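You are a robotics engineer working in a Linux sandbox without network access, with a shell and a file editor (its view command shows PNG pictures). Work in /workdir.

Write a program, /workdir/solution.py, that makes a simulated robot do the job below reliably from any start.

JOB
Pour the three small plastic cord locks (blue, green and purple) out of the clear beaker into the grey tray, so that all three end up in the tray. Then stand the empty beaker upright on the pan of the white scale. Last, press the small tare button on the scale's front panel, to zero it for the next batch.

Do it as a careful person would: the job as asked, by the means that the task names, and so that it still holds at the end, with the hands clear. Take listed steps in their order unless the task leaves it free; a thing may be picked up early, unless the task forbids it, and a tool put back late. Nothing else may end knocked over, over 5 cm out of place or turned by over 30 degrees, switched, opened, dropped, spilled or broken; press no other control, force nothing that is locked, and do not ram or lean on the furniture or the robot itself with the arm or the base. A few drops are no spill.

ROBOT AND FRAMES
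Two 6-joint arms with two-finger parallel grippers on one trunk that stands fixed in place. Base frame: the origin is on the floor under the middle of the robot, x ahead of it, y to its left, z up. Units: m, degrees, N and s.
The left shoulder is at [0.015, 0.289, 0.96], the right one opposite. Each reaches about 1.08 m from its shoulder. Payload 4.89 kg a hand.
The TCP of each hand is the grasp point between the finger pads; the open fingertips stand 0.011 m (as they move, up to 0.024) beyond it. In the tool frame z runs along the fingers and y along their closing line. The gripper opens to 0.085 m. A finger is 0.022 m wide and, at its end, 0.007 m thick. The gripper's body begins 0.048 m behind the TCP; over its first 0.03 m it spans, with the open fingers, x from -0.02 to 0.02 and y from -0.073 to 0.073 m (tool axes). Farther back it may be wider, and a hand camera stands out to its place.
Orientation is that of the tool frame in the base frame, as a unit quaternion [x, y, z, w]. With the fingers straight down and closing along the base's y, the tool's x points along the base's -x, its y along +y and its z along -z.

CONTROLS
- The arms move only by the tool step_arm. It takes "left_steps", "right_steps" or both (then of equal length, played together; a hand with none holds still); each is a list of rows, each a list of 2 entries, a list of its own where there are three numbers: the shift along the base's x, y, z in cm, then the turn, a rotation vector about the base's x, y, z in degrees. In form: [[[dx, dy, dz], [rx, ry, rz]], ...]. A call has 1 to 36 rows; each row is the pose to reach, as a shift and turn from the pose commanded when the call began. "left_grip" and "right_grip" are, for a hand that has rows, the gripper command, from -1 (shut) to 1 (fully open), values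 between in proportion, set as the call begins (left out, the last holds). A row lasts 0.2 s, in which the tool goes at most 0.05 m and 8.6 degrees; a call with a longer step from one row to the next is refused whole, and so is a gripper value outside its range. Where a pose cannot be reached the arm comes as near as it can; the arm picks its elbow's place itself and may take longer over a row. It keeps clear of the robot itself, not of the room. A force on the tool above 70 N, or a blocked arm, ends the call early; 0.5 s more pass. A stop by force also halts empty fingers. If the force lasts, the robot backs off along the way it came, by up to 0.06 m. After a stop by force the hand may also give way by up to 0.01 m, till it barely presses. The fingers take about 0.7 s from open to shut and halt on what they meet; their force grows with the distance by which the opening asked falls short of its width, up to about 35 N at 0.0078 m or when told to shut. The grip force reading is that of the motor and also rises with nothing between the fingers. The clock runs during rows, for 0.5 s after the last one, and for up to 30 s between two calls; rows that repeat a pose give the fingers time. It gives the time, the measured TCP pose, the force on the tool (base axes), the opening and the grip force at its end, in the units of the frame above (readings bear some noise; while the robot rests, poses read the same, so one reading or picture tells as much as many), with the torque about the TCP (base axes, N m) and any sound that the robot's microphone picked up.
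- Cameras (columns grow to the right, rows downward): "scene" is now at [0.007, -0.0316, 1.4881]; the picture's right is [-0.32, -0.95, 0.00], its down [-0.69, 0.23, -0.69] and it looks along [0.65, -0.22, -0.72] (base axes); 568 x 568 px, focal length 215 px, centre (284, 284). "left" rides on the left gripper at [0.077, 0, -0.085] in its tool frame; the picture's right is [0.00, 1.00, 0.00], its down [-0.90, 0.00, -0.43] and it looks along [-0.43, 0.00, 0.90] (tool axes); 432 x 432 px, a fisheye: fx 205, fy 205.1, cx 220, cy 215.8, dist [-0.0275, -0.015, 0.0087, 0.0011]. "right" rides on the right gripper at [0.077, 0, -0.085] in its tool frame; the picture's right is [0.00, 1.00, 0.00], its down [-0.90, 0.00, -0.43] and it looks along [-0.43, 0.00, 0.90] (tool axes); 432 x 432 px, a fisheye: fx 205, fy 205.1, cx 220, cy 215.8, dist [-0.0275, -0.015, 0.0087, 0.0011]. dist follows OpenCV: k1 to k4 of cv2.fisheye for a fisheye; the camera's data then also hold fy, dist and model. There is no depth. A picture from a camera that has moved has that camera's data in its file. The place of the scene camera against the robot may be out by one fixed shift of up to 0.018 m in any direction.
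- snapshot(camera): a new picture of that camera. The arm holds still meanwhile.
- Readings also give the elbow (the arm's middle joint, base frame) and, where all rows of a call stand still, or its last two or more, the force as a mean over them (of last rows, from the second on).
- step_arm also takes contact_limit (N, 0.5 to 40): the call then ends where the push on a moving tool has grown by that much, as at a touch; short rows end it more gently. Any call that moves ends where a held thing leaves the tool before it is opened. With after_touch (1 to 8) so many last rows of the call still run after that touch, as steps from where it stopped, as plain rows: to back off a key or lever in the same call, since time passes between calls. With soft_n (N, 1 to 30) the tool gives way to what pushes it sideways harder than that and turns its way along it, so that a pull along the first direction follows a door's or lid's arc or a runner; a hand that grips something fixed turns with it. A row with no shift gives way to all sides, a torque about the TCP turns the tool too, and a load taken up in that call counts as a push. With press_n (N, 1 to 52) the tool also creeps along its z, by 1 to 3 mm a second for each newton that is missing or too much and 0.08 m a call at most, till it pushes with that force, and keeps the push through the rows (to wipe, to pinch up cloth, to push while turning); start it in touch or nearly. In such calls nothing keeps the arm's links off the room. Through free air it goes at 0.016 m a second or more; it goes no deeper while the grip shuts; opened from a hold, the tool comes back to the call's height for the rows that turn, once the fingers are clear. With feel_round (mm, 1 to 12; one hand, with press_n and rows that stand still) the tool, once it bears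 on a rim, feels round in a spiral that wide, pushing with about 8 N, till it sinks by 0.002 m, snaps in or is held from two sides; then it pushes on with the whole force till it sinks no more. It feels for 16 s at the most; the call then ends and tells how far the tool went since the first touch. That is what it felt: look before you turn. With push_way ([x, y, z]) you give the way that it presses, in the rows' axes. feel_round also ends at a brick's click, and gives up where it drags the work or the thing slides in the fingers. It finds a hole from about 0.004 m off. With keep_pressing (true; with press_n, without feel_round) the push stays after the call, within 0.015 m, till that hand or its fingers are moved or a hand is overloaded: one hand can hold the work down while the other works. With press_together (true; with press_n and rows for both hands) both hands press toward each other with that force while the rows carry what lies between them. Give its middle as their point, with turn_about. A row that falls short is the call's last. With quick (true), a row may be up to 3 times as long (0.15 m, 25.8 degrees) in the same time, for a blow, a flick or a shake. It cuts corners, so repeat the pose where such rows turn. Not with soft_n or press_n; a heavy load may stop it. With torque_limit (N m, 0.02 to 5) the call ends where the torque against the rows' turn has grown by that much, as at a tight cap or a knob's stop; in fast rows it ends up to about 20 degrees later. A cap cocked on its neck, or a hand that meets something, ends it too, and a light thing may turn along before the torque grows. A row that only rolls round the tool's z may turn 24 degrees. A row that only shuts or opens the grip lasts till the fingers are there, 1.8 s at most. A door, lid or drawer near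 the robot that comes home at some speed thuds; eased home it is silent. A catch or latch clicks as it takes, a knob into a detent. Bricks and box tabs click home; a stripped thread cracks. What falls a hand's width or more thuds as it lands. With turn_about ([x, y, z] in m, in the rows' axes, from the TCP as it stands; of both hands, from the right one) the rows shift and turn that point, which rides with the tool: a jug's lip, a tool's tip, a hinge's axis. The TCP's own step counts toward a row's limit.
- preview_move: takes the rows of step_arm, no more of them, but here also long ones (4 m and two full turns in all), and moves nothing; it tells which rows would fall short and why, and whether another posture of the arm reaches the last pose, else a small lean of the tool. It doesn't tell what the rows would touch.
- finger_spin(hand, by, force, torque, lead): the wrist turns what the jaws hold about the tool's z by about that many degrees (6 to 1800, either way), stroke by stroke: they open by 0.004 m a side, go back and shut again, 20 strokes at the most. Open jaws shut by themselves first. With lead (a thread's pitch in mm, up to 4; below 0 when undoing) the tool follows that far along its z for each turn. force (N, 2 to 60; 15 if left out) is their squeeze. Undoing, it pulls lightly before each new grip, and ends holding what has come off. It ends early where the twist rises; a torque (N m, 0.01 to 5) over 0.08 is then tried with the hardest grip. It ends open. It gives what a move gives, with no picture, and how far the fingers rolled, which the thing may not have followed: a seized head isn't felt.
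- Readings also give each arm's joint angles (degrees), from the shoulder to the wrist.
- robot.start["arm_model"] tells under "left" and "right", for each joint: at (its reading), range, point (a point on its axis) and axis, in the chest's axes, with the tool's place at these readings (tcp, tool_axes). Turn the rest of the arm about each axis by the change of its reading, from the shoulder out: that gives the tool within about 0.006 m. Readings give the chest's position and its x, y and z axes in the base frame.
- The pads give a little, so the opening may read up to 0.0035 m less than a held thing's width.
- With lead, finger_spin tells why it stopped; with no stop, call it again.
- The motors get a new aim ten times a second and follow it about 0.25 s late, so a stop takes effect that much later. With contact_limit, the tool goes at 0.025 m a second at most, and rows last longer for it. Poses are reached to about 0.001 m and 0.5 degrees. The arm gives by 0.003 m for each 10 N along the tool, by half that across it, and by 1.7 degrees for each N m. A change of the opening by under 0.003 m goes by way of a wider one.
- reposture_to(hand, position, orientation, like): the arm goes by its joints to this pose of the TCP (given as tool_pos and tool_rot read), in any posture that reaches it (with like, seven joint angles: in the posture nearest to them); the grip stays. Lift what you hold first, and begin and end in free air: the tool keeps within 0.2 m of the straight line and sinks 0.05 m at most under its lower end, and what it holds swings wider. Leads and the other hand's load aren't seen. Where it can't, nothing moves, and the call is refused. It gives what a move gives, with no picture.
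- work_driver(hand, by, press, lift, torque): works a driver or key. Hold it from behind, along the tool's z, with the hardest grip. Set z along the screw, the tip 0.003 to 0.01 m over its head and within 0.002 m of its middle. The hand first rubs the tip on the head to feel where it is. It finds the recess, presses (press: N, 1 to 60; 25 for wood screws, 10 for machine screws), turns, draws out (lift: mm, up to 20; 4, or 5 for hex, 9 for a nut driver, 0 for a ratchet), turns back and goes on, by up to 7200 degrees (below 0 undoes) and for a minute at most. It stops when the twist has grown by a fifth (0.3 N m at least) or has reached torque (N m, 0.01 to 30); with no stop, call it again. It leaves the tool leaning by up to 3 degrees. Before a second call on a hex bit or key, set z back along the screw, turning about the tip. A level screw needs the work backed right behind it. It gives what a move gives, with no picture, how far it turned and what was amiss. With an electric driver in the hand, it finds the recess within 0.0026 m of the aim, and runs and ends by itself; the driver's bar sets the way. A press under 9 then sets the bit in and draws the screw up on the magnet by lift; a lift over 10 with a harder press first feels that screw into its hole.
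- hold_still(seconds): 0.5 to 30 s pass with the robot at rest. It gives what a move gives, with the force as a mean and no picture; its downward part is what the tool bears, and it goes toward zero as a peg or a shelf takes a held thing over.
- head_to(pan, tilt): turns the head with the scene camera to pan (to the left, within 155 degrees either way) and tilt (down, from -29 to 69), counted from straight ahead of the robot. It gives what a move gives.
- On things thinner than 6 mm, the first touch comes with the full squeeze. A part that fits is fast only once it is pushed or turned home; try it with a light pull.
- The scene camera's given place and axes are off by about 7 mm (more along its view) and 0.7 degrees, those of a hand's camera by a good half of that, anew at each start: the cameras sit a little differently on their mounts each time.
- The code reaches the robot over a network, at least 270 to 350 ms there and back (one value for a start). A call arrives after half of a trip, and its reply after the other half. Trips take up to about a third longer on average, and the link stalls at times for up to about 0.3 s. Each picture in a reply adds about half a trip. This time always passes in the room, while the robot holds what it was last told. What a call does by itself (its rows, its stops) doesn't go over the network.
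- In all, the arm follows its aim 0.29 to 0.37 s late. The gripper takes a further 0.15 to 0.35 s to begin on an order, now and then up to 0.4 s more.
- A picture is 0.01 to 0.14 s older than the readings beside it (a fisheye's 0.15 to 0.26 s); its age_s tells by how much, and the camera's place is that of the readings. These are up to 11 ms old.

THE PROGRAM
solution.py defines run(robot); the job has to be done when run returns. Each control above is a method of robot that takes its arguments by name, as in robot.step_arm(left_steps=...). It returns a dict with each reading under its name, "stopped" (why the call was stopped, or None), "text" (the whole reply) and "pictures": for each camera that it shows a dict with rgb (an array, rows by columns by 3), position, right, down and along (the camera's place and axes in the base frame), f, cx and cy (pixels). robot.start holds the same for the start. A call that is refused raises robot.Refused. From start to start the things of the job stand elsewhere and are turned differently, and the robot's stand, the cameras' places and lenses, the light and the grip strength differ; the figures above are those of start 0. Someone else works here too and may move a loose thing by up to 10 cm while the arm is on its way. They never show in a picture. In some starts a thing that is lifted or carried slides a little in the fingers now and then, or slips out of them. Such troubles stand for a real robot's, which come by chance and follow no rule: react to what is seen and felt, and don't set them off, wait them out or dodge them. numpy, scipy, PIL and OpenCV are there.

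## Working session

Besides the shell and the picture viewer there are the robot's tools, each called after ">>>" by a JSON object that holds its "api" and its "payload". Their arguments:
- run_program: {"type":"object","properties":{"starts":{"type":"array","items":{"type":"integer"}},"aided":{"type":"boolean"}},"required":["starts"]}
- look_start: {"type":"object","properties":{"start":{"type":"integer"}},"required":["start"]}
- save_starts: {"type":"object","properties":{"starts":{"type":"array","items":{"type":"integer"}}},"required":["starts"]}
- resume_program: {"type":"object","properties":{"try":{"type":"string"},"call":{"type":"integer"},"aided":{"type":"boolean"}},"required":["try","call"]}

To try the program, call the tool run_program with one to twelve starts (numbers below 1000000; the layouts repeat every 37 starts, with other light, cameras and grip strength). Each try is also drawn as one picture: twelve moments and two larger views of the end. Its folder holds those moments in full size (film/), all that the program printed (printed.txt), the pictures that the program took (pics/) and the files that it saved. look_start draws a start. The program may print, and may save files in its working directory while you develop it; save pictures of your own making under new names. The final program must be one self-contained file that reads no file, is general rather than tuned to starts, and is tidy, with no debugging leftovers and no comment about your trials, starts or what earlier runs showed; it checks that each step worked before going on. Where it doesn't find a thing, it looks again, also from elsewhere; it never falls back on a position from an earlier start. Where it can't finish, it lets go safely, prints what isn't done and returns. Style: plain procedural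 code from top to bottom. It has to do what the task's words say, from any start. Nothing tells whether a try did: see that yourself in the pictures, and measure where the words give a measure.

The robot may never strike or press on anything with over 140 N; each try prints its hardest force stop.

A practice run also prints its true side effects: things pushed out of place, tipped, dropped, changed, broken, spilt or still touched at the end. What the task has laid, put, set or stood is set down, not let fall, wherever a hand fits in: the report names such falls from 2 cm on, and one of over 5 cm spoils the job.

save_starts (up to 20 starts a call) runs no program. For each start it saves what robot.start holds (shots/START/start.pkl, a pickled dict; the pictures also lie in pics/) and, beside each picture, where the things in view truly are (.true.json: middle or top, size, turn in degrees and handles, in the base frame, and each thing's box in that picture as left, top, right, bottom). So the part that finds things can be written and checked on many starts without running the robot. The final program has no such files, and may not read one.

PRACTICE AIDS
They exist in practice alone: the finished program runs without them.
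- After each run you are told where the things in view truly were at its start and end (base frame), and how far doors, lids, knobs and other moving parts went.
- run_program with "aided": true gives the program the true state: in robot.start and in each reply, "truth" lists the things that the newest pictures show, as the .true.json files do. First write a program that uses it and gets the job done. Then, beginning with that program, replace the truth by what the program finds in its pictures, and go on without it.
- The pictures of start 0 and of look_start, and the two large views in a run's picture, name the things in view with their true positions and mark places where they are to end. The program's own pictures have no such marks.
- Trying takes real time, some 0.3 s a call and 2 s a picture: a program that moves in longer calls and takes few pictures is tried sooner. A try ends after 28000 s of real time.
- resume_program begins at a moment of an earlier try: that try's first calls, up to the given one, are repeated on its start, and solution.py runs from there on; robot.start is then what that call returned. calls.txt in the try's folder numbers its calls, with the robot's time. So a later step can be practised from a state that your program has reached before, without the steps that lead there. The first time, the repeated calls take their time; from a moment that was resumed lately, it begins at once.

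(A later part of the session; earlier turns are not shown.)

```bash
cd /workdir && ls && ls dev runs && wc -l dev/sol.py && sed -n 1,330p dev/sol.py
```

```text
dev
mont.py
pics
runs
shots
solution.py
start0
summ.py
dev:
aided.py
aided2.py
aided3.py
base.py
calib.pkl
data.py
draw.py
grid.py
mk.sh
off.py
see.py
shim.py
showlog.py
sol.py
t1.py
t10.py
t11.py
t12.py
t13.py
t14.py
t15.py
t16.py
t17.py
t18.py
t2.py
t3.py
t4.py
t5.py
t6.py
t7.py
t8.py
t9.py
vis0.py
vis1.py

runs:
003_start0
004_start0
005_start0
006_start0
006_start1
006_start14
006_start23
006_start3
006_start6
007_start10
007_start11
007_start12
007_start13
007_start15
007_start2
007_start3
007_start4
007_start5
007_start7
007_start8
007_start9
008_start16
008_start17
008_start8
009_start18
009_start19
009_start20
009_start21
009_start22
009_start24
009_start25
009_start26
009_start27
009_start28
009_start29
009_start30
731 dev/sol.py
"""Pour the cord locks from the beaker into the tray, stand the beaker on the scale and tare the scale.

The right arm does the work and finds everything with its hand camera, by fitting outlines of known
size to the picture. A place is (x, y, turn in degrees) on the bench. A hold is (height of the grasp
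over the beaker's foot, offset of its axis from the grasp point, lean of its axis in the tool frame).
"""
from types import SimpleNamespace

import cv2
import numpy as np
from scipy.spatial.transform import Rotation

UP = np.array([0.0, 0.0, 1.0])
BENCH = 0.8
BEAKER_RADIUS, BEAKER_HEIGHT = 0.0345, 0.089
TRAY_SIZE = np.array([0.22, 0.15, 0.045])
SCALE_SIZE = np.array([0.25, 0.185, 0.055])
PAN, PAN_SIZE = np.array([0.005, 0.0, 0.064]), (0.21, 0.165)
DISPLAY, DISPLAY_HALF, DISPLAY_FRAME = np.array([-0.1255, 0.0155, 0.023]), (0.033, 0.0115), 0.0033
BUTTON = np.array([-0.1344, -0.052, 0.023])
ONE_DIGIT_INK = 0.023
LOCK_HUES = {"blue": 128, "green": 213, "purple": 64}

SHOULDER, WRIST_OFFSET = np.array([0.06, -0.42]), 0.127
CAMERA = np.array([0.077, 0.0, -0.085])
FINGER_EDGE = np.array([-0.011, 0.0, 0.024])
LINK_HOLES = np.array([[0.018, 0.0011 + side * y, z] for side in (-1, 1) for y, z in ((0.0292, -0.057), (0.0238, -0.0635))])
CAMERA_ABOVE, CAMERA_BELOW = [30, 10, 0, 105, 0, -100, 0], [10, 10, 0, 90, 120, 90, 0]
GRASP_HEIGHT, GRASP_PITCH, CARRY_HEIGHT = 0.042, 12.0, 0.15
OVERVIEWS = [([0.52, -0.02, 1.08], 5, 50), ([0.5, 0.1, 1.05], 10, 48), ([0.55, -0.16, 1.08], 8, 45), ([0.66, 0.0, 1.06], 15, 42)]


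class Stuck(Exception):
    """The job cannot be carried on."""


class Slipped(Exception):
    """The beaker has left the fingers."""


# Geometry


def heading(degrees):
    angle = np.radians(degrees)
    return np.stack([np.cos(angle), np.sin(angle), 0 * angle], -1)


def grid(*axes):
    return np.stack(np.meshgrid(*axes), -1).reshape(-1, len(axes))


def ramp(value, zero, one):
    return np.clip((value - zero) / (one - zero), 0, 1)


def frames(places, height=BENCH):
    """Origins and axes of things that stand upright at these places."""
    ahead = heading(places[:, 2])
    origins = np.column_stack([places[:, :2], np.full(len(places), height)])
    return origins, np.stack([ahead, np.cross(UP, ahead), np.broadcast_to(UP, ahead.shape)], -1)


def point_of(place, local=(0, 0, 0)):
    """Points given in the frame of the thing at this place, in the base frame."""
    origins, axes = frames(place[None])
    return origins[0] + np.asarray(local) @ axes[0].T


def held_frames(holds, tcp, turn):
    """Origins and axes of a beaker in these holds."""
    lean = np.radians(holds[:, 2])
    axis = np.stack([np.cos(lean), 0 * lean, np.sin(lean)], -1)
    side = np.broadcast_to([0.0, -1.0, 0.0], axis.shape)
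    ahead = np.cross(side, axis)
    feet = holds[:, 1:2] * ahead - holds[:, :1] * axis
    return tcp + feet @ turn.as_matrix().T, turn.as_matrix() @ np.stack([ahead, side, axis], -1)


def section(length, width, corner, count):
    """A rounded rectangle: evenly spaced points, their normals, and a finer ring for finding its flanks."""
    angles = np.arange(721) * 0.5 + 0.25
    ring = np.sign(heading(angles)) * [length / 2 - corner, width / 2 - corner, 0] + heading(angles) * corner
    way = np.append(0, np.cumsum(np.linalg.norm(np.diff(ring, axis=0), axis=1)))
    even = np.linspace(0, way[-1], count, endpoint=False)
    points = np.stack([np.interp(even, way, ring[:, k]) for k in range(3)], 1)
    return points, heading(np.interp(even, way, angles)), ring[:-1:10]


def gap_to(points, place, size):
    """Distance of each point from the box of this size that stands at the place."""
    origins, axes = frames(place[None])
    local = (points - origins[0]) @ axes[0] - UP * size[2] / 2
    return np.linalg.norm(np.maximum(np.abs(local) - size / 2, 0), axis=-1)


def gripper_parts(opening):
    """Points that span the two fingers and the body of the gripper, in the tool frame."""
    half, tip = opening / 2, 0.013 + 0.014 * np.sqrt(max(0, 1 - opening / 0.086))
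    finger = [(half - 0.001, tip), (half + 0.009, tip), (half - 0.001, -0.02), (half + 0.024, -0.018),
              (half - 0.01, -0.052), (0.074, -0.046)]
    fingers = [np.array([(x, side * y, z) for x in (-0.012, 0.012) for y, z in finger]) for side in (-1, 1)]
    return fingers + [grid([-0.016, 0.016], np.linspace(-0.074, 0.074, 7), [-0.052, -0.11])]


def tool_frame(azimuth, pitch, roll=180.0):
    """Fingers along the azimuth, pitched down; roll 180 has the camera above the hand, roll 0 below it."""
    along = heading(azimuth) * np.cos(np.radians(pitch)) - UP * np.sin(np.radians(pitch))
    across = heading(azimuth + 90)
    level = Rotation.from_matrix(np.column_stack([np.cross(across, along), across, along]))
    return level * Rotation.from_euler("z", roll, degrees=True)


def arm_azimuth(point):
    """The direction in which the right arm stretches out to reach the point."""
    reach = point[:2] - SHOULDER
    return np.degrees(np.arctan2(reach[1], reach[0]) - np.arcsin(WRIST_OFFSET / np.linalg.norm(reach)))


BEAKER_SHAPE = section(2 * BEAKER_RADIUS, 2 * BEAKER_RADIUS, BEAKER_RADIUS, 48)
TRAY_SHAPE = section(*TRAY_SIZE[:2], 0.004, 48)
SCALE_SHAPE = section(*SCALE_SIZE[:2], 0.015, 48)


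# Pictures


def project(view, points):
    local = (points - view["position"]) @ np.array([view["right"], view["down"], view["along"]]).T
    radius = np.hypot(local[..., 0], local[..., 1]) + 1e-9
    angle = np.arctan2(radius, local[..., 2])
    scale = angle * np.polyval([*view["dist"][::-1], 1], angle * angle) / radius
    return local[..., :2] * scale[..., None] * [view["f"], view["fy"]] + [view["cx"], view["cy"]]


def sample(layer, pixels):
    flat = pixels.reshape(-1, 2).astype(np.float32)
    padded = np.pad(flat, ((0, -len(flat) % 1024), (0, 0))).reshape(-1, 1024, 2)
    values = cv2.remap(layer, padded, None, cv2.INTER_LINEAR, borderMode=cv2.BORDER_REPLICATE)
    return values.reshape(-1, *layer.shape[2:])[:len(flat)].reshape(pixels.shape[:-1] + layer.shape[2:])


def cover(view, mask, points):
    """A copy of the mask, cleared where the convex body spanned by the points shows."""
    pixels = project(view, np.vstack([points, (points + points[:, None]).reshape(-1, 3) / 2]))
    return cv2.fillConvexPoly(mask.copy(), cv2.convexHull(np.round(pixels).astype(np.int32)), 0)


def make_view(bot, picture):
    """The picture with its camera's corrected place, colour layers and masks of what is in sight."""
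    tcp, turn = pose(bot)
    view = dict(picture, picture=picture, position=picture["position"] + turn.apply(bot.camera_shift), tcp=tcp, turn=turn)
    rgb = cv2.GaussianBlur(picture["rgb"].astype(np.float32), (0, 0), 0.8)
    blue = (rgb[..., 2] - rgb[..., 0]) / (rgb[..., 2] + rgb[..., 0] + 20)
    bench = rgb[..., 2][blue > 0.3]
    rgb /= np.percentile(bench, 75) if bench.size > 1000 else 190
    level = rgb.mean(2)
    neutral = ramp(blue, 0.42, 0.15) * ramp(blue, -0.2, -0.05)
    view.update(rgb=rgb, light=np.log(level + 0.04), neutral=neutral, bluish=ramp(blue, 0.1, 0.2),
                grey=neutral * ramp(level, 1.0, 0.8) * ramp(level, 0.08, 0.18),
                glass=-np.log(np.linalg.norm(rgb - np.float32([0.45, 0.53, 0.57]), axis=2) + 0.1))
    clear = cv2.circle(np.zeros_like(level), (round(view["cx"]), round(view["cy"])), round(view["f"]), 1, -1)
    for part in gripper_parts(bot.now["right_finger_gap"]):
        clear = cover(view, clear, tcp + turn.apply(part))
    view["clear"] = view["bare"] = clear
    if bot.hold is not None:
        feet, axes = held_frames(bot.hold[None], tcp, turn)
        rim = 1.1 * BEAKER_SHAPE[0][::2]
        view["bare"] = cover(view, clear, feet + np.vstack([rim, rim + UP * BEAKER_HEIGHT]) @ axes[0].T)
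    return view


def silhouette(view, origins, axes, shape, height, rungs):
    """Points on the foot, rim and flanks of a prism, their tangents, outward directions, and which bound it in the picture."""
    points, normals, ring = shape
    eye = np.einsum("hij,hi->hj", axes, view["position"] - origins)
    facing = eye @ normals.T > (points * normals).sum(1)
    rays = ring[:, :2] - eye[:, None, :2]
    bearing = np.arctan2(eye[:, 1:2] * rays[..., 0] - eye[:, :1] * rays[..., 1], -(rays * eye[:, None, :2]).sum(-1))
    flanks = ring[np.stack([bearing.argmin(1), bearing.argmax(1)], 1)]
    flanks = flanks[:, :, None] + np.outer((np.arange(rungs) + 0.5) * height / rungs, UP)
    rims = np.vstack([points, points + UP * height])
    edge = np.concatenate([np.broadcast_to(rims, (len(eye), *rims.shape)), flanks.reshape(len(eye), -1, 3)], 1)
    tangents = np.vstack([np.cross(UP, normals)] * 2 + [UP] * 2 * rungs)
    sides = np.repeat(facing.any(1)[:, None], 2 * rungs, 1)
    return edge, tangents, edge - UP * height / 2, np.hstack([facing ^ (eye[:, 2:] < 0), facing ^ (eye[:, 2:] > height), sides])


def edge_pixels(view, origins, axes, edge, tangents, outward):
    """Where edge points show in the picture, and the edge's outward normal there."""
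    back = axes.transpose(0, 2, 1)
    points = origins[:, None] + edge @ back
    across = np.cross(tangents @ back, points - view["position"])
    across *= 0.01 * np.sign((across * (outward @ back)).sum(-1, keepdims=True))
    pixels = project(view, points)
    normals = project(view, points + across) - pixels
    return pixels, normals / (np.linalg.norm(normals, axis=-1, keepdims=True) + 1e-9)


def step_across(layer, pixels, normals, width, full):
    return np.tanh((sample(layer, pixels - width * normals) - sample(layer, pixels + width * normals)) / full)


def contrast(view, layer, full, placed, edges, width):
    """How well the layer falls off across the edges, from -1 to 1; hidden edges count for little."""
    pixels, normals = edge_pixels(view, *placed, *edges[:3])
    seen, used = sample(view["bare"], pixels), edges[3]
    steps = step_across(view[layer], pixels, normals, width, full)
    return (steps * seen * used).sum(1) / np.maximum(((0.4 + 0.6 * seen) * used).sum(1), 10)


def filling(view, layer, placed, inside):
    """The layer's mean at those inner points that are in sight."""
    pixels = project(view, placed[0][:, None] + inside @ placed[1].transpose(0, 2, 1))
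    seen = sample(view["bare"], pixels)
    return (sample(view[layer], pixels) * seen).sum(1) / np.maximum(seen.sum(1), len(inside) / 3)


def search(score, guesses, step, widths, keep=4):
    """Climb from the best few guesses with ever smaller steps; gives the best score and its guess."""
    rough = np.concatenate([score(part, widths[0]) for part in np.array_split(guesses, len(guesses) // 1000 + 1)])
    moves = grid(*[(0, -size, size) if size else (0,) for size in step])
    found = []
    for _ in range(keep):
        best = guesses[rough.argmax()]
        rough[(np.abs(guesses - best) <= 3 * np.array(step)).all(1)] = -np.inf
        for level, width in enumerate(widths):
            for _ in range(6):
                scores = score(best + moves / 2 ** level, width)
                best = best + moves[scores.argmax()] / 2 ** level
                if scores.argmax() == 0:
                    break
        found.append((scores.max(), best))
    return max(found, key=lambda pair: pair[0])


# Finding things


def beaker_outline(view, placed, width):
    return contrast(view, "glass", 0.25, placed, silhouette(view, *placed, BEAKER_SHAPE, BEAKER_HEIGHT, 14), width)


def beaker_score(view, places, width):
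    placed = frames(places)
    return beaker_outline(view, placed, width) * filling(view, "bluish", placed, BEAKER_SHAPE[0][::3] * 0.7 + UP * 0.08)


def tray_score(view, places, width):
    placed = frames(places)
    outline = contrast(view, "grey", 0.7, placed, silhouette(view, *placed, TRAY_SHAPE, TRAY_SIZE[2], 3), width)
    return outline * filling(view, "grey", placed, TRAY_SHAPE[0][::2] * 0.7 + UP * 0.02) ** 2


def display_edges(inset, sign):
    """A rectangle on the scale's display, this far inside its outer edge."""
    wide, high = np.subtract(DISPLAY_HALF, inset)
    rows = []
    for side in (-1, 1):
        rows += [(DISPLAY + [0, t * wide, side * high], [0, 1, 0], [0, 0, side * sign]) for t in np.linspace(-0.85, 0.85, 6)]
        rows += [(DISPLAY + [0, side * wide, t * high], [0, 0, 1], [0, side * sign, 0]) for t in np.linspace(-0.6, 0.6, 4)]
    return (*np.array(rows, float).transpose(1, 0, 2), np.ones(len(rows)))


def scale_score(view, places, width):
    placed = frames(places)
    body = contrast(view, "neutral", 0.7, placed, silhouette(view, *placed, SCALE_SHAPE, SCALE_SIZE[2], 3), width)
    display = contrast(view, "light", 0.5, placed, display_edges(0, -1), min(width, 2))
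    front = filling(view, "neutral", placed, grid([DISPLAY[0]], np.linspace(-0.07, 0.07, 5), [0.012, 0.034]))
    return (0.6 * body + 0.4 * display) * front


def panel_score(view, places, width):
    placed = frames(places - np.column_stack([heading(places[:, 2])[:, :2] * DISPLAY[0], np.zeros(len(places))]))
    return sum(contrast(view, "light", 0.6, placed, display_edges(*edge), width) for edge in ((0, -1), (DISPLAY_FRAME, 1))) / 2


THINGS = {
    "beaker": SimpleNamespace(score=beaker_score, layer="bluish", height=0.08, spacing=0.008, turns=[0],
                              step=(0.004, 0.004, 0), widths=(4, 3, 2, 1.5), enough=0.48),
    "tray": SimpleNamespace(score=tray_score, layer="grey", height=0.02, spacing=0.02, turns=np.arange(0, 180, 15),
                            step=(0.008, 0.008, 5), widths=(7, 4, 2.5, 1.5), enough=0.38),
    "scale": SimpleNamespace(score=scale_score, layer="neutral", height=0.06, spacing=0.015, turns=np.arange(-48, 49, 12),
                             step=(0.008, 0.008, 4), widths=(6, 4, 2.5, 1.5), enough=0.36),
}


def fit(view, name, near=None, within=0.12):
    """The best score and place for the thing, near a place or anywhere on the bench."""
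    thing = THINGS[name]
    low, high = ((0.4, -0.5), (1.15, 0.4)) if near is None else (near[:2] - within, near[:2] + within)
    guesses = grid(*[np.arange(a, b, thing.spacing) for a, b in zip(low, high)], thing.turns)
    likeness = sample(view[thing.layer], project(view, frames(guesses, BENCH + thing.height)[0]))
    guesses = guesses[likeness >= min(0.5, likeness.max())]
    return search(lambda places, width: thing.score(view, places, width), guesses, thing.step, thing.widths, 6)


def find(bot, view, name):
    """Note the thing's place if the view shows it, looking first where it was last seen."""
    for near in ([bot.places[name]] if name in bot.places else []) + [None]:
        score, place = fit(view, name, near)
        if score >= THINGS[name].enough:
            bot.places[name] = place
            return True
    return False


def still_there(view, layer, place, size, height):
    """Whether a close view shows the layer's colour all over a face of this size at the place."""
    spots = grid(*[np.linspace(-0.45, 0.45, 12) * side for side in size], [height])
    return filling(dict(view, bare=view["clear"]), layer, frames(place[None]), spots)[0] > 0.88


def camera_error(view):
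    """How sure, and by how much the camera sits off its given place, going by the holes in the open fingers' links."""
    spots = cv2.GaussianBlur(view["light"], (0, 0), 4) - cv2.GaussianBlur(view["light"], (0, 0), 1.5)

    def score(shifts, _):
        darkness = sample(spots, project(view, view["tcp"] + (LINK_HOLES - shifts[:, None]) @ view["turn"].as_matrix().T))
        return darkness.mean(1) + darkness.min(1)

    return search(score, grid(*[np.arange(-0.013, 0.0131, 0.0006)] * 3), [0.0003] * 3, (0, 0), 1)


def edge_directions(view):
    """For each pixel, the direction of the colour edge there as a doubled angle, whatever its contrast."""
    rgb = view["rgb"] / np.sqrt(view["rgb"].mean(2, keepdims=True) + 0.1)
    dx, dy = cv2.Sobel(rgb, cv2.CV_32F, 1, 0) / 8, cv2.Sobel(rgb, cv2.CV_32F, 0, 1) / 8
    tensor = cv2.GaussianBlur(np.stack([dx * dx - dy * dy, 2 * dx * dy, dx * dx + dy * dy], -1).sum(2), (0, 0), 1)
    return tensor[..., :2] / (tensor[..., 2:] + 0.008 ** 2)
```

```bash
cd /workdir && sed -n 330,900p dev/sol.py
```

```text
    return tensor[..., :2] / (tensor[..., 2:] + 0.008 ** 2)


def measure_hold(views):
    """How the beaker sits in the fingers, from views of it against different backgrounds."""
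    holds = grid(np.arange(0.027, 0.092, 0.0015), np.arange(-0.008, 0.0081, 0.004), np.arange(-50.0, 13, 2))
    first, count = views[0], len(BEAKER_SHAPE[0])
    placed = held_frames(holds, first["tcp"], first["turn"])
    edge, tangents, outward, used = silhouette(first, *placed, BEAKER_SHAPE, BEAKER_HEIGHT, 12)
    pixels, normals = edge_pixels(first, *placed, edge[:, count:], tangents[count:], outward[:, count:])
    doubled = np.stack([normals[..., 0] ** 2 - normals[..., 1] ** 2, 2 * normals[..., 0] * normals[..., 1]], -1)
    seen, far = sample(first["clear"], pixels), used[:, count:2 * count]
    scores = -3.7 * (holds[:, 1] / 0.008) ** 2
    for view in views:
        aligned = (sample(edge_directions(view), pixels) * doubled).sum(-1)[:, :count]
        tinted = step_across(view["glass"], pixels[:, :count], normals[:, :count], 2, 0.08)
        flanks = step_across(view["glass"], pixels[:, count:], normals[:, count:], 2, 0.4) * seen[:, count:]
        rim = (0.3 * (aligned + tinted) * far + 0.22 * aligned * ~far) * seen[:, :count]
        scores += (rim.sum(1) + 6 * flanks.sum(1) / np.maximum(seen[:, count:].sum(1), 10)) / len(views)
    return holds[scores.argmax()]


def locks_in_tray(view, tray):
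    """The colours of the cord locks that show through the tray's opening."""
    long, wide = TRAY_SIZE[:2] / 2 - 0.006
    pixels = project(view, point_of(tray, grid(np.arange(-long, long, 0.002), np.arange(-wide, wide, 0.002), [TRAY_SIZE[2]])))
    pixels = pixels[sample(view["bare"], pixels) > 0.99]
    if len(pixels) < 500:
        return set()
    logs = np.log(sample(view["rgb"], pixels) + 0.03)
    chroma = logs[:, 0] - logs[:, 1] + 1j * (logs[:, 2] - logs[:, 1])
    chroma -= np.median(chroma.real) + 1j * np.median(chroma.imag)
    hues = np.angle(chroma[np.abs(chroma) > 0.25], deg=True) % 360
    return {colour for colour, hue in LOCK_HUES.items() if (np.abs(hues - hue) < 11).sum() >= 8}


def stands_on_pan(view, scale):
    """Whether the view shows the beaker upright on the pan, with all of its foot."""
    spots = point_of(scale, PAN + grid(np.arange(-0.072, 0.073, 0.006), np.arange(-0.048, 0.049, 0.006), [0])) * [1, 1, 0]
    score, _ = search(lambda places, width: beaker_outline(view, frames(places, BENCH + PAN[2]), width), spots,
                      (0.003, 0.003, 0), (4, 3, 2))
    return score > 0.45


def fit_panel(view, scale):
    """How sure, and where the scale stands, going by a close view of its display's frame."""
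    front = np.append(point_of(scale, DISPLAY * [1, 0, 0])[:2], scale[2])
    guesses = front + grid(*[np.arange(-0.024, 0.0241, 0.002)] * 2, [-4, 0, 4])
    score, front = search(lambda places, width: panel_score(view, places, width), guesses, (0.001, 0.001, 1.5), (2.5, 2, 1.5))
    return score, np.append(point_of(front, DISPLAY * [-1, 0, 0])[:2], front[2])


def ink_width(view, scale):
    """How wide the writing on the display is."""
    across, heights = np.arange(-0.026, 0.026, 0.0005), np.arange(-0.005, 0.0051, 0.0005)
    spots = point_of(scale, DISPLAY + grid([0], across, heights))
    darkest = sample(view["light"], project(view, spots)).reshape(len(across), -1).min(1)
    inked = across[darkest < (np.percentile(darkest, 85) + darkest.min()) / 2]
    return np.ptp(inked) if inked.size else np.inf


# Moving


def pose(bot, hand="right"):
    return np.array(bot.now[hand + "_tool_pos"]), Rotation.from_quat(bot.now[hand + "_tool_rot"])


def follow(bot, way, hand="right", stride=0.03, swing=7.0, grip=None, touch=None):
    """Move through the poses of the way. With touch (N), stop at a contact and tell whether there was one."""
    point, turn = pose(bot, hand)
    poses = []
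    for goal, goal_turn in way:
        shift, twist = goal - point, (goal_turn * turn.inv()).as_rotvec(degrees=True)
        count = int(np.ceil(max(1, np.linalg.norm(shift) / stride, np.linalg.norm(twist) / swing)))
        poses += [(point + shift * part, Rotation.from_rotvec(twist * part, degrees=True) * turn)
                  for part in np.arange(1, count + 1) / count]
        point, turn = point + shift, goal_turn
    options = {name: value for name, value in ((hand + "_grip", grip), ("contact_limit", touch)) if value is not None}
    while poses:
        point, turn = pose(bot, hand)
        rows = []
        while poses and len(rows) < 36 and (poses[0][1] * turn.inv()).magnitude() < 2.4:
            goal, goal_turn = poses.pop(0)
            rows.append([(100 * (goal - point)).tolist(), (goal_turn * turn.inv()).as_rotvec(degrees=True).tolist()])
        bot.now = bot.robot.step_arm(**{hand + "_steps": rows}, **options)
        if bot.hold is not None and bot.now["right_finger_gap"] < 0.055:
            raise Slipped("the beaker slipped out of the fingers")
        if bot.now["stopped"]:
            if touch is None:
                raise Stuck(bot.now["stopped"])
            return True
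    return False


def move(bot, point, turn=None, **options):
    return follow(bot, [(np.array(point), pose(bot)[1] if turn is None else turn)], **options)


def set_fingers(bot, grip):
    bot.hold = None
    move(bot, pose(bot)[0], grip=grip)


def look(bot, *goal, **options):
    """Move to the pose, if one is given, and take a view."""
    if goal:
        move(bot, *goal, **options)
    return make_view(bot, bot.robot.snapshot(camera="right")["pictures"]["right"])


def rise(bot, height):
    point, _ = pose(bot)
    if point[2] < BENCH + height - 0.005:
        move(bot, [*point[:2], BENCH + height])


def turn_wrist(bot, roll, posture, poses):
    """Swing the wrist over to the other posture, at the first of the poses to which the arm finds a way."""
    for point, azimuth, pitch in poses * 2:
        try:
            bot.now = bot.robot.reposture_to(hand="right", position=point, like=posture,
                                             orientation=tool_frame(azimuth, pitch, roll).as_quat().tolist())
        except bot.robot.Refused:
            move(bot, (pose(bot)[0] + point) / 2)
            continue
        if bot.now["stopped"]:
            raise Stuck(bot.now["stopped"])
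        bot.roll = roll
        return
    raise Stuck("the arm finds no way to turn its wrist over")


def search_bench(bot, name):
    """Look for the thing from one overview after another."""
    rise(bot, CARRY_HEIGHT)
    for point, azimuth, pitch in OVERVIEWS:
        if find(bot, look(bot, point, tool_frame(azimuth, pitch + (0 if bot.roll else 20), bot.roll)), name):
            return
    raise Stuck(f"the {name} is nowhere to be seen" + (" standing upright" if name == "beaker" else ""))


def settle_on(bot, name, viewpoint):
    """Look at the thing from the viewpoint that goes with its place, until it is seen where it was expected."""
    for _ in range(5):
        expected = bot.places[name]
        view = look(bot, *viewpoint(expected))
        if not find(bot, view, name):
            search_bench(bot, name)
        if np.linalg.norm((bot.places[name] - expected)[:2]) < 0.025:
            return view
    raise Stuck(f"the {name} is not seen twice in the same place")


# The steps of the job


def get_ready(bot):
    """Take the left hand out of the way, bring the right camera over the bench and find the three things."""
    point, turn = pose(bot, "left")
    follow(bot, [(point + [-0.08, 0, 0.02], turn), (np.array([0.33, 0.36, 1.2]), turn)], hand="left", stride=0.04)
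    turn_wrist(bot, 180, CAMERA_ABOVE, OVERVIEWS)
    for point, azimuth, pitch in OVERVIEWS:
        view = look(bot, point, tool_frame(azimuth, pitch), grip=1)
        sureness, shift = camera_error(view)
        if sureness > 0.65:
            bot.camera_shift = shift
            view = make_view(bot, view["picture"])
            break
    for name in [name for name in THINGS if not find(bot, view, name)]:
        search_bench(bot, name)


def grasp_azimuth(bot):
    """The direction from which the open hand comes at the beaker with room to spare."""
    grasp = point_of(bot.places["beaker"]) + UP * GRASP_HEIGHT
    hand = np.vstack(gripper_parts(0.085))
    room = {}
    for azimuth in (12, 0, 24, -12, 36, -24, 48):
        swept = grasp + tool_frame(azimuth, GRASP_PITCH).apply(hand) - np.outer([0, 0.02, 0.04, 0.07], heading(azimuth))[:, None]
        room[azimuth] = min(gap_to(swept, bot.places["tray"], TRAY_SIZE).min(), gap_to(swept, bot.places["scale"], SCALE_SIZE).min(), 0.012)
    return max(room, key=room.get)


def grasp_beaker(bot):
    """Close in on the beaker from the side, looking on the way, and shut the fingers on it."""
    def from_above(place):
        azimuth = grasp_azimuth(bot)
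        return point_of(place) - heading(azimuth) * 0.09 + UP * 0.13, tool_frame(azimuth, 35)

    rise(bot, 0.12)
    settle_on(bot, "beaker", from_above)
    azimuth, expected = grasp_azimuth(bot), bot.places["beaker"]
    turn = tool_frame(azimuth, GRASP_PITCH)
    view = look(bot, point_of(expected) - heading(azimuth) * 0.07 + UP * (GRASP_HEIGHT + 0.02), turn, stride=0.025)
    if not find(bot, view, "beaker") or np.linalg.norm(bot.places["beaker"] - expected) > 0.012:
        return False
    grasp = point_of(bot.places["beaker"]) + UP * GRASP_HEIGHT
    follow(bot, [(grasp - heading(azimuth) * 0.05 + UP * 0.012, turn), (grasp, turn)], stride=0.02)
    set_fingers(bot, -1)
    if not 0.06 < bot.now["right_finger_gap"] < 0.075:
        let_go(bot)
        return False
    bot.hold = np.array([GRASP_HEIGHT, 0, -GRASP_PITCH])
    return True


def let_go(bot):
    """Open the fingers and draw them back from the beaker."""
    set_fingers(bot, 1)
    point, turn = pose(bot)
    along = turn.apply(UP) * [1, 1, 0]
    move(bot, point - 0.09 * along / np.linalg.norm(along) + UP * 0.02, stride=0.02)


def set_down(bot, spot, azimuth):
    """Lower the beaker upright onto the spot until it is felt to bear, and let go. Tells whether it met anything."""
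    turn = tool_frame(azimuth, np.clip(-bot.hold[2], 5, 35))
    over = spot - held_frames(bot.hold[None], np.zeros(3), turn)[0][0] * [1, 1, 0]
    follow(bot, [(np.append(over[:2], max(pose(bot)[0][2], spot[2] + 0.1)), turn), (over + UP * 0.1, turn)])
    height = np.inf
    while height - pose(bot)[0][2] > 0.003:
        height = pose(bot)[0][2]
        if not move(bot, over + UP * 0.018, turn, stride=0.004, touch=3):
            rise(bot, CARRY_HEIGHT + 0.02)
            return False
    let_go(bot)
    return True


def pick_up(bot):
    """Lift the beaker; if it has slid in the fingers, put it back and take it anew."""
    for tries_left in range(4, -1, -1):
        if not grasp_beaker(bot):
            continue
        spot, azimuth = point_of(bot.places["beaker"]), grasp_azimuth(bot)
        follow(bot, [(spot + UP * 0.11, pose(bot)[1]), (spot + UP * CARRY_HEIGHT, tool_frame(azimuth, 22))], stride=0.02)
        bot.hold = measure_hold([look(bot), look(bot, spot + UP * CARRY_HEIGHT, tool_frame(azimuth - 6, 30))])
        if not tries_left or (abs(bot.hold[0] - GRASP_HEIGHT) < 0.011 and abs(bot.hold[2] + GRASP_PITCH) < 15):
            return
        if not set_down(bot, spot, azimuth):
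            return
    raise Stuck("the fingers get no hold of the beaker")


def pour_pose(bot, pitch, roll, clearance):
    """The pose with the beaker rolled over the tray's middle and its lowest point this high over the bench."""
    tray = point_of(bot.places["tray"])
    turn = tool_frame(arm_azimuth(tray), pitch, 180 + roll)
    feet, axes = held_frames(bot.hold[None], np.zeros(3), turn)
    foot, axis = feet[0], axes[0][:, 2]
    sag = axis * axis[2] - UP
    sag *= BEAKER_RADIUS / max(np.linalg.norm(sag), 1e-6)
    mouth = foot + axis * BEAKER_HEIGHT
    point = tray - mouth - sag * min(1, np.arccos(axis[2]) / (np.pi / 2)) - axis * 0.03
    point[2] = BENCH + max(clearance - (mouth + sag)[2], 0.06 - (foot + sag)[2], 0.08 - turn.apply(CAMERA)[2])
    return point, turn


def tray_viewpoint(place, back=0.06, left=0.07, height=0.16, pitch=45, roll=85):
    azimuth = arm_azimuth(point_of(place))
    point = point_of(place) - heading(azimuth) * back + heading(azimuth + 90) * left + UP * height
    return point, tool_frame(azimuth, pitch, 180 + roll)


def count_locks(bot):
    """The colours seen in the tray, looking in from one side after another."""
    colours = set()
    for side in ((), (0.13, 0.13, 0.15, 48, 45), (0.12, -0.03, 0.16, 48, 0), (0.0, 0.16, 0.17, 45, 75)):
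        view = look(bot, *tray_viewpoint(bot.places["tray"], *side))
        find(bot, view, "tray")
        colours |= locks_in_tray(view, bot.places["tray"])
        if len(colours) == len(LOCK_HUES):
            break
    return colours


def pour(bot):
    """Tip the beaker low over the tray until all three cord locks are seen in it."""
    for _ in range(3):
        for _ in range(3):
            settle_on(bot, "tray", tray_viewpoint)
            if still_there(look(bot, *pour_pose(bot, 40, 95, 0.06)), "grey", bot.places["tray"], TRAY_SIZE[:2], 0.035):
                break
            rise(bot, CARRY_HEIGHT)
        tipping = [(40, 110, 0.055), (40, 125, 0.045), (40, 145, 0.04), (40, 165, 0.04), (28, 165, 0.045)]
        follow(bot, [pour_pose(bot, *stage) for stage in tipping], swing=3)
        follow(bot, [pour_pose(bot, 40, roll, 0.07) for roll in range(165, 100, -15)])
        missing = set(LOCK_HUES) - count_locks(bot)
        if not missing:
            return
    raise Stuck("not seen in the tray: the " + " and the ".join(sorted(missing)) + " cord lock")


def scale_viewpoint(place, back=0.33, height=0.17, pitch=48):
    pan = point_of(place, PAN * [1, 1, 0])
    return pan - heading(arm_azimuth(pan)) * back + UP * height, tool_frame(arm_azimuth(pan), pitch)


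def stand_on_scale(bot):
    """Stand the beaker on the pan and see that it stays upright there."""
    for _ in range(3):
        settle_on(bot, "scale", scale_viewpoint)
        scale = bot.places["scale"]
        views = [look(bot, *scale_viewpoint(scale, 0.19, 0.17, 15)), look(bot, *scale_viewpoint(scale, 0.11, 0.17, 30))]
        bot.hold = measure_hold(views)
        pan = point_of(scale, PAN)
        if still_there(views[1], "neutral", scale, PAN_SIZE, PAN[2]):
            if set_down(bot, pan - heading(arm_azimuth(pan)) * 0.02, arm_azimuth(pan)):
                break
    else:
        raise Stuck("the pan is not where the scale was seen")
    for viewpoint in ((0.13, 0.17, 28), (0.22, 0.2, 35), (0.29, 0.2, 35)):
        if stands_on_pan(look(bot, *scale_viewpoint(scale, *viewpoint)), scale):
            return
    raise Stuck("the beaker is not seen standing on the pan")


def read_panel(bot):
    """Place the scale exactly by its display; tells whether that shows a single digit."""
    for _ in range(3):
        scale = bot.places["scale"]
        view = look(bot, point_of(scale, BUTTON + [0, 0.02, 0.09]), tool_frame(scale[2], 60, 0), grip=-1)
        score, scale = fit_panel(view, scale)
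        if score > 0.45:
            bot.places["scale"] = scale
            return ink_width(view, scale) < ONE_DIGIT_INK
        search_bench(bot, "scale")
    raise Stuck("the scale's display is not seen")


def press_button(bot):
    """Bring the shut fingers down between tray and scale, and push the button till it is felt to stop."""
    scale = bot.places["scale"]
    ahead, button = heading(scale[2]), point_of(scale, BUTTON - UP * 0.0015)
    backs = np.arange(0, 0.06, 0.001)
    blocked = gap_to(point_of(scale, BUTTON + grid(-backs, [-0.01, 0.01], [0])), bot.places["tray"], TRAY_SIZE).reshape(2, -1).min(0) == 0
    room = backs[blocked.argmax()] if blocked.any() else backs[-1]
    turn = tool_frame(scale[2], np.interp(room, [0.042, 0.058], [82, 68]), 0)
    ready = button - turn.apply(FINGER_EDGE) - ahead * np.clip((room - 0.026) / 2, 0.004, 0.012)
    move(bot, ready + UP * 0.04, turn)
    if not move(bot, ready, turn, stride=0.005, touch=4):
        move(bot, ready + ahead * 0.022, turn, stride=0.002, touch=5)
    follow(bot, [(ready, turn), (ready + UP * 0.05, turn)], stride=0.015)


def tare(bot):
    """Press the tare button until the display has gone to zero."""
    move(bot, [0.62, -0.15, 1.1], tool_frame(15, 35))
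    turn_wrist(bot, 0, CAMERA_BELOW, [([0.62, -0.15, 1.1], 10, 65), ([0.58, -0.1, 1.12], 10, 70), ([0.6, -0.2, 1.08], 5, 60)])
    view = look(bot)
    for name in [name for name in ("tray", "scale") if not find(bot, view, name)]:
        search_bench(bot, name)
    if read_panel(bot):
        raise Stuck("the scale shows no weight")
    for _ in range(3):
        press_button(bot)
        if read_panel(bot):
            return
    raise Stuck("the display does not go to zero")


def with_beaker(bot, step):
    """Do a step with the beaker in hand, picking it up again if it slips out."""
    for _ in range(3):
        try:
            if bot.hold is None:
                pick_up(bot)
            return step(bot)
        except Slipped:
            set_fingers(bot, 1)
            search_bench(bot, "beaker")
    raise Stuck("the beaker keeps slipping out of the fingers")


def withdraw(bot):
    """Put down what is still held and take the hand up and back from the bench."""
    if bot.hold is not None:
        rise(bot, CARRY_HEIGHT)
        move(bot, pose(bot)[0], tool_frame(grasp_azimuth(bot), 25))
        set_down(bot, point_of(bot.places["beaker"]), grasp_azimuth(bot))
    rise(bot, CARRY_HEIGHT)
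    move(bot, [0.55, -0.18, 1.1], stride=0.04)


def run(robot):
    bot = SimpleNamespace(robot=robot, now=robot.start, camera_shift=np.zeros(3), roll=0, hold=None, places={})
    to_do = ["pouring the cord locks into the tray", "standing the beaker on the scale", "taring the scale"]
    try:
        get_ready(bot)
        with_beaker(bot, pour)
        to_do.pop(0)
        with_beaker(bot, stand_on_scale)
        to_do.pop(0)
        tare(bot)
        print("Done: the cord locks are in the tray, the beaker stands on the scale and the scale reads zero.")
    except (Stuck, robot.Refused) as trouble:
        print(f"Not done: {', '.join(to_do)}. Reason: {trouble}.")
    try:
        withdraw(bot)
    except (Stuck, Slipped, robot.Refused) as trouble:
        print(f"The hand could not be taken back: {trouble}.")
```

```bash
cd /workdir && cat dev/shim.py dev/mk.sh dev/off.py dev/data.py dev/showlog.py
```

```text
# ---- development shim ----
import pickle as _pk, sys as _sys, time as _time
_LOG = []; _OUT = open('notes.txt', 'w', buffering=1); _T = {}; _B = {}
def _say(*a): print(*a, file=_OUT)
def _r(x, n=3): return np.round(x, n).tolist()
class _Proxy:
    def __init__(s, r): s._r = r; s.Refused = r.Refused; s.start = r.start
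    def __getattr__(s, n):
        f = getattr(s._r, n)
        def g(**k):
            who = [x for x in _stack() if x not in ('look', 'move', 'follow', 'g', 'run', '_run', 'with_beaker', 'w')]
            try: r = f(**k)
            except s.Refused as e: _say('REFUSED', n, who, e); print('REFUSED', n, e); raise
            if n == 'snapshot':
                b = _B['bot']
                _LOG.append(dict(tag=who[0] if who[0] != 'settle_on' else 'settle:' + who[1], pic=r['pictures']['right'], truth=r.get('truth'), shift=b.camera_shift, hold=b.hold, places=dict(b.places),
                                 state={k: v for k, v in b.now.items() if k not in ('pictures', 'truth')}))
                _say('pic', len(_LOG) - 1, _LOG[-1]['tag'])
                for t in r.get('truth') or []:
                    n_ = t['name']; c = np.array(t.get('centre', t.get('top', [0, 0, 0])))
                    if n_ in ('beaker', 'sample tray', 'parts scale pan'):
                        if n_ in _T and np.linalg.norm(c - _T[n_][0]) > 0.004 and (n_ != 'beaker' or (b.hold is None and not _T[n_][2])):
                            m = ('MOVED', n_, 'pic', len(_LOG) - 1, _LOG[-1]['tag'], _r(c - _T[n_][0]), t['yaw'] - _T[n_][1]['yaw']); _say(*m); print(*m)
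                        _T[n_] = (c, t, b.hold is not None)
                        if n_ == 'beaker' and b.hold is not None: p, R = pose(b); _say('    in hand', _r(R.inv().apply(c - p)), 'tilt', t['tilt'])
            else:
                _say('  t%.1f' % r['t'], who[0], r['right_tool_pos'], _r(r['right_joint angles'], 0), 'gap', r['right_finger_gap'], r['right_contact_force'], r.get('heard') or '', (r['stopped'] or '')[:90],
                     [l[:150] for l in r['text'].split('\n') if not l.startswith(('left', 'right', 'chest', 'head', 't:', 'stopped', 'heard'))] or '')
            return r
        return g
def _stack():
    f = _sys._getframe(1); out = []
    while f: out.append(f.f_code.co_name); f = f.f_back
    return out
def _wrap(name, show):
    f = globals()[name]
    def w(*a, **k):
        r = f(*a, **k); _say('   ', name, show(r, *a)); return r
    globals()[name] = w
def _err(name, place):
    key = {'beaker': 'beaker', 'tray': 'sample tray', 'scale': 'parts scale pan'}[name]
    if key not in _T: return ''
    p = point_of(place, PAN) if name == 'scale' else place
    return 'err %s' % _r((p[:2] - _T[key][0][:2]) * 1e3, 1)
_wrap('fit', lambda r, v, n, *a: f'{n} {r[0]:.2f} {_r(r[1])} {_err(n, r[1])}')
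_wrap('fit_panel', lambda r, *a: f'{r[0]:.2f} {_r(r[1])} {_err("scale", r[1])}')
_wrap('camera_error', lambda r, *a: f'{r[0]:.2f} {_r(r[1], 4)}')
for _n in ('measure_hold', 'ink_width'): _wrap(_n, lambda r, *a: _r(r, 4))
for _n in ('locks_in_tray', 'stands_on_pan', 'set_down'): _wrap(_n, lambda r, *a: r)
_wrap('still_there', lambda r, v, l, p, size, h: f"{r} {filling(dict(v, bare=v['clear']), l, frames(p[None]), grid(*[np.linspace(-0.45, 0.45, 12) * x for x in size], [h]))[0]:.2f}")
_ready = get_ready
def get_ready(bot): _B['bot'] = bot; _ready(bot)
_run = run
def run(robot):
    try: _run(_Proxy(robot))
    finally:
        _pk.dump(_LOG, open('log.pkl', 'wb')); print('pics', len(_LOG), 'cpu %.0f' % _time.process_time())
#!/bin/sh
cat /workdir/dev/sol.py /workdir/dev/shim.py > /workdir/solution.py
import sys,time,pickle,glob; sys.path.insert(0,'/workdir/dev')
from sol import *; from data import logs
C=pickle.load(open('/workdir/dev/calib.pkl','rb'))
def V(l,hold='log'):
    sh=l['shift'] if 'shift' in l else C[l['run']]+[0,0.0011,0]
    return make_view(SimpleNamespace(now=l['state'],camera_shift=sh,hold=l.get('hold') if isinstance(hold,str) else hold),l['pic'])
def truth(l):
    T=l['T']; p=np.array(T['parts scale pan']['top'][:2]+[T['parts scale pan']['yaw']+90]); p[:2]-=heading(p[2])[:2]*PAN[0]
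    return dict(tray=np.array(T['sample tray']['centre'][:2]+[T['sample tray']['yaw']]),scale=p,beaker=np.array(T['beaker']['centre'][:2]+[0]))
def sheet(ims,cols,sc=1,out='/workdir/pics/g.png'):
    ims=list(ims)
    while len(ims)%cols: ims.append(ims[0]*0)
    cv2.imwrite(out,cv2.resize(np.vstack([np.hstack(ims[i:i+cols]) for i in range(0,len(ims),cols)]),None,fx=sc,fy=sc,interpolation=cv2.INTER_AREA))
import pickle, glob, numpy as np
def logs(pat='runs/00[67]_*'):
    out=[]
    for d in sorted(glob.glob('/workdir/'+pat)):
        try: L=pickle.load(open(d+'/log.pkl','rb'))
        except Exception: continue
        T={}
        for i,l in enumerate(L):
            for t in l.get('truth') or []: T[t['name']]=t
            l['T']=dict(T); l['run']=d.split('/')[-1]; l['i']=i
            out.append(l)
    return out
import sys, cv2, pickle, numpy as np
L=pickle.load(open(sys.argv[1]+'/log.pkl','rb'))
sel=sys.argv[2] if len(sys.argv)>2 else ':'
sc=float(sys.argv[3]) if len(sys.argv)>3 else 0.75
idx=list(range(len(L)))
idx=eval(f'idx[{sel}]') if ':' in sel else [int(i) for i in sel.split(',')]
n=int(432*sc); cols=max(1,min(len(idx),1950//n))
ims=[]
for i in idx:
    im=cv2.resize(L[i]['pic']['rgb'][...,::-1],(n,n),interpolation=cv2.INTER_AREA if sc<1 else cv2.INTER_CUBIC)
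    cv2.putText(im,f"{i} {L[i]['tag']}",(3,14),0,0.5,(0,255,255),1); ims.append(im)
while len(ims)%cols: ims.append(ims[0]*0)
cv2.imwrite('/workdir/pics/g.png',np.vstack([np.hstack(ims[i:i+cols]) for i in range(0,len(ims),cols)]))
```

```bash
cd /workdir && for k in still_there 'fit beaker' 'fit tray' 'fit scale' fit_panel camera_error ink_width; do echo "== $k"; grep -h "^    $k" runs/00[89]_*/notes.txt | awk '{ if ($1=="fit") print $3; else if ($1=="still_there") print $3; else print $2 }' | sort -n | tr '\n' ' '; echo; done; echo; for d in runs/00[89]_*; do echo $d $(grep -E "measure_hold|locks_in_tray|stands_on" $d/notes.txt | tr -s ' ' | tr '\n' '|'); done
```

```text
== still_there
0.98 0.99 0.99 0.99 1.00 1.00 1.00 1.00 1.00 1.00 1.00 1.00 1.00 1.00 1.00 1.00 1.00 1.00 1.00 1.00 1.00 1.00 1.00 1.00 
== fit beaker
0.69 0.70 0.70 0.72 0.72 0.72 0.73 0.73 0.73 0.73 0.73 0.73 0.73 0.73 0.74 0.74 0.74 0.74 0.74 0.74 0.74 0.75 0.75 0.76 0.76 0.76 0.76 0.76 0.77 0.77 0.78 0.78 0.78 0.78 0.79 0.79 0.79 0.80 0.80 0.84 0.85 0.85 0.86 0.87 0.87 
== fit tray
0.26 0.27 0.32 0.42 0.43 0.45 0.45 0.46 0.53 0.53 0.55 0.55 0.55 0.56 0.56 0.56 0.57 0.57 0.57 0.58 0.58 0.58 0.59 0.59 0.59 0.59 0.59 0.60 0.61 0.61 0.61 0.62 0.62 0.63 0.63 0.63 0.64 0.65 0.65 0.67 0.68 0.68 0.68 0.69 0.70 0.70 0.70 0.70 0.70 0.70 0.71 0.71 0.71 0.72 0.72 0.72 0.72 0.73 0.73 0.74 0.75 0.76 0.76 0.77 0.79 
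== fit scale
0.01 0.01 0.02 0.18 0.18 0.19 0.19 0.22 0.23 0.47 0.48 0.48 0.48 0.48 0.48 0.49 0.49 0.49 0.49 0.49 0.49 0.49 0.50 0.50 0.50 0.50 0.50 0.50 0.50 0.51 0.51 0.51 0.51 0.51 0.52 0.52 0.52 0.52 0.52 0.53 0.53 0.53 0.53 0.53 0.53 0.54 0.54 0.54 0.54 0.55 0.55 0.56 0.56 0.56 
== fit_panel
0.60 0.64 0.72 0.72 0.72 0.73 0.73 0.73 0.74 0.74 0.74 0.75 0.75 0.75 0.76 0.76 0.76 0.76 0.77 0.77 0.77 0.78 0.79 0.81 0.81 0.82 0.82 0.83 0.83 0.83 
== camera_error
0.98 1.19 1.22 1.31 1.37 1.39 1.39 1.43 1.47 1.48 1.48 1.49 1.58 1.59 1.62 
== ink_width
0.0185 0.0185 0.0185 0.0185 0.0185 0.0185 0.0185 0.0185 0.019 0.019 0.019 0.019 0.019 0.019 0.0195 0.026 0.0265 0.0265 0.0265 0.0265 0.0265 0.0265 0.0265 0.0265 0.0265 0.0265 0.0265 0.027 0.027 0.027 

runs/008_start16 measure_hold [0.042, 0.0, -10.0]| locks_in_tray {'purple', 'green', 'blue'}| measure_hold [0.0435, 0.004, -12.0]| stands_on_pan True|
runs/008_start17 measure_hold [0.0405, 0.0, -10.0]| locks_in_tray {'purple', 'blue', 'green'}| measure_hold [0.036, 0.0, -12.0]| stands_on_pan True|
runs/008_start8 measure_hold [0.0435, 0.004, -14.0]| locks_in_tray {'purple', 'green', 'blue'}| measure_hold [0.045, 0.0, -8.0]| stands_on_pan True|
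runs/009_start18 measure_hold [0.0435, 0.004, -14.0]| locks_in_tray {'green', 'purple', 'blue'}| measure_hold [0.0435, 0.0, -12.0]| stands_on_pan True|
runs/009_start19 measure_hold [0.042, 0.004, -12.0]| locks_in_tray {'purple', 'green', 'blue'}| measure_hold [0.0435, 0.0, -12.0]| stands_on_pan True|
runs/009_start20 measure_hold [0.0405, 0.0, -10.0]| locks_in_tray {'purple', 'green', 'blue'}| measure_hold [0.0435, 0.004, -14.0]| stands_on_pan True|
runs/009_start21 measure_hold [0.042, 0.0, -12.0]| locks_in_tray {'blue', 'green', 'purple'}| measure_hold [0.045, 0.0, -10.0]| stands_on_pan True|
runs/009_start22 measure_hold [0.042, 0.0, -10.0]| locks_in_tray {'green', 'blue', 'purple'}| measure_hold [0.0435, 0.004, -12.0]| stands_on_pan True|
runs/009_start24 measure_hold [0.0405, 0.0, -12.0]| locks_in_tray {'purple', 'blue', 'green'}| measure_hold [0.042, 0.0, -10.0]| stands_on_pan True|
runs/009_start25 measure_hold [0.0435, 0.004, -14.0]| locks_in_tray {'purple', 'blue', 'green'}| measure_hold [0.033, 0.0, -8.0]| stands_on_pan True|
runs/009_start26 measure_hold [0.042, 0.0, -10.0]| locks_in_tray {'green', 'purple', 'blue'}| measure_hold [0.0435, 0.004, -14.0]| stands_on_pan True|
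runs/009_start27 measure_hold [0.0405, 0.0, -10.0]| locks_in_tray {'purple', 'green', 'blue'}| measure_hold [0.0435, 0.004, -14.0]| stands_on_pan True|
runs/009_start28 measure_hold [0.0405, 0.0, -12.0]| locks_in_tray {'blue', 'green', 'purple'}| measure_hold [0.0435, 0.0, -14.0]| stands_on_pan True|
runs/009_start29 measure_hold [0.0405, 0.0, -12.0]| locks_in_tray {'purple', 'blue', 'green'}| measure_hold [0.0405, 0.0, -12.0]| stands_on_pan True|
runs/009_start30 measure_hold [0.0405, 0.0, -10.0]| locks_in_tray {'blue', 'purple', 'green'}| measure_hold [0.042, 0.0, -10.0]| stands_on_pan True|
```

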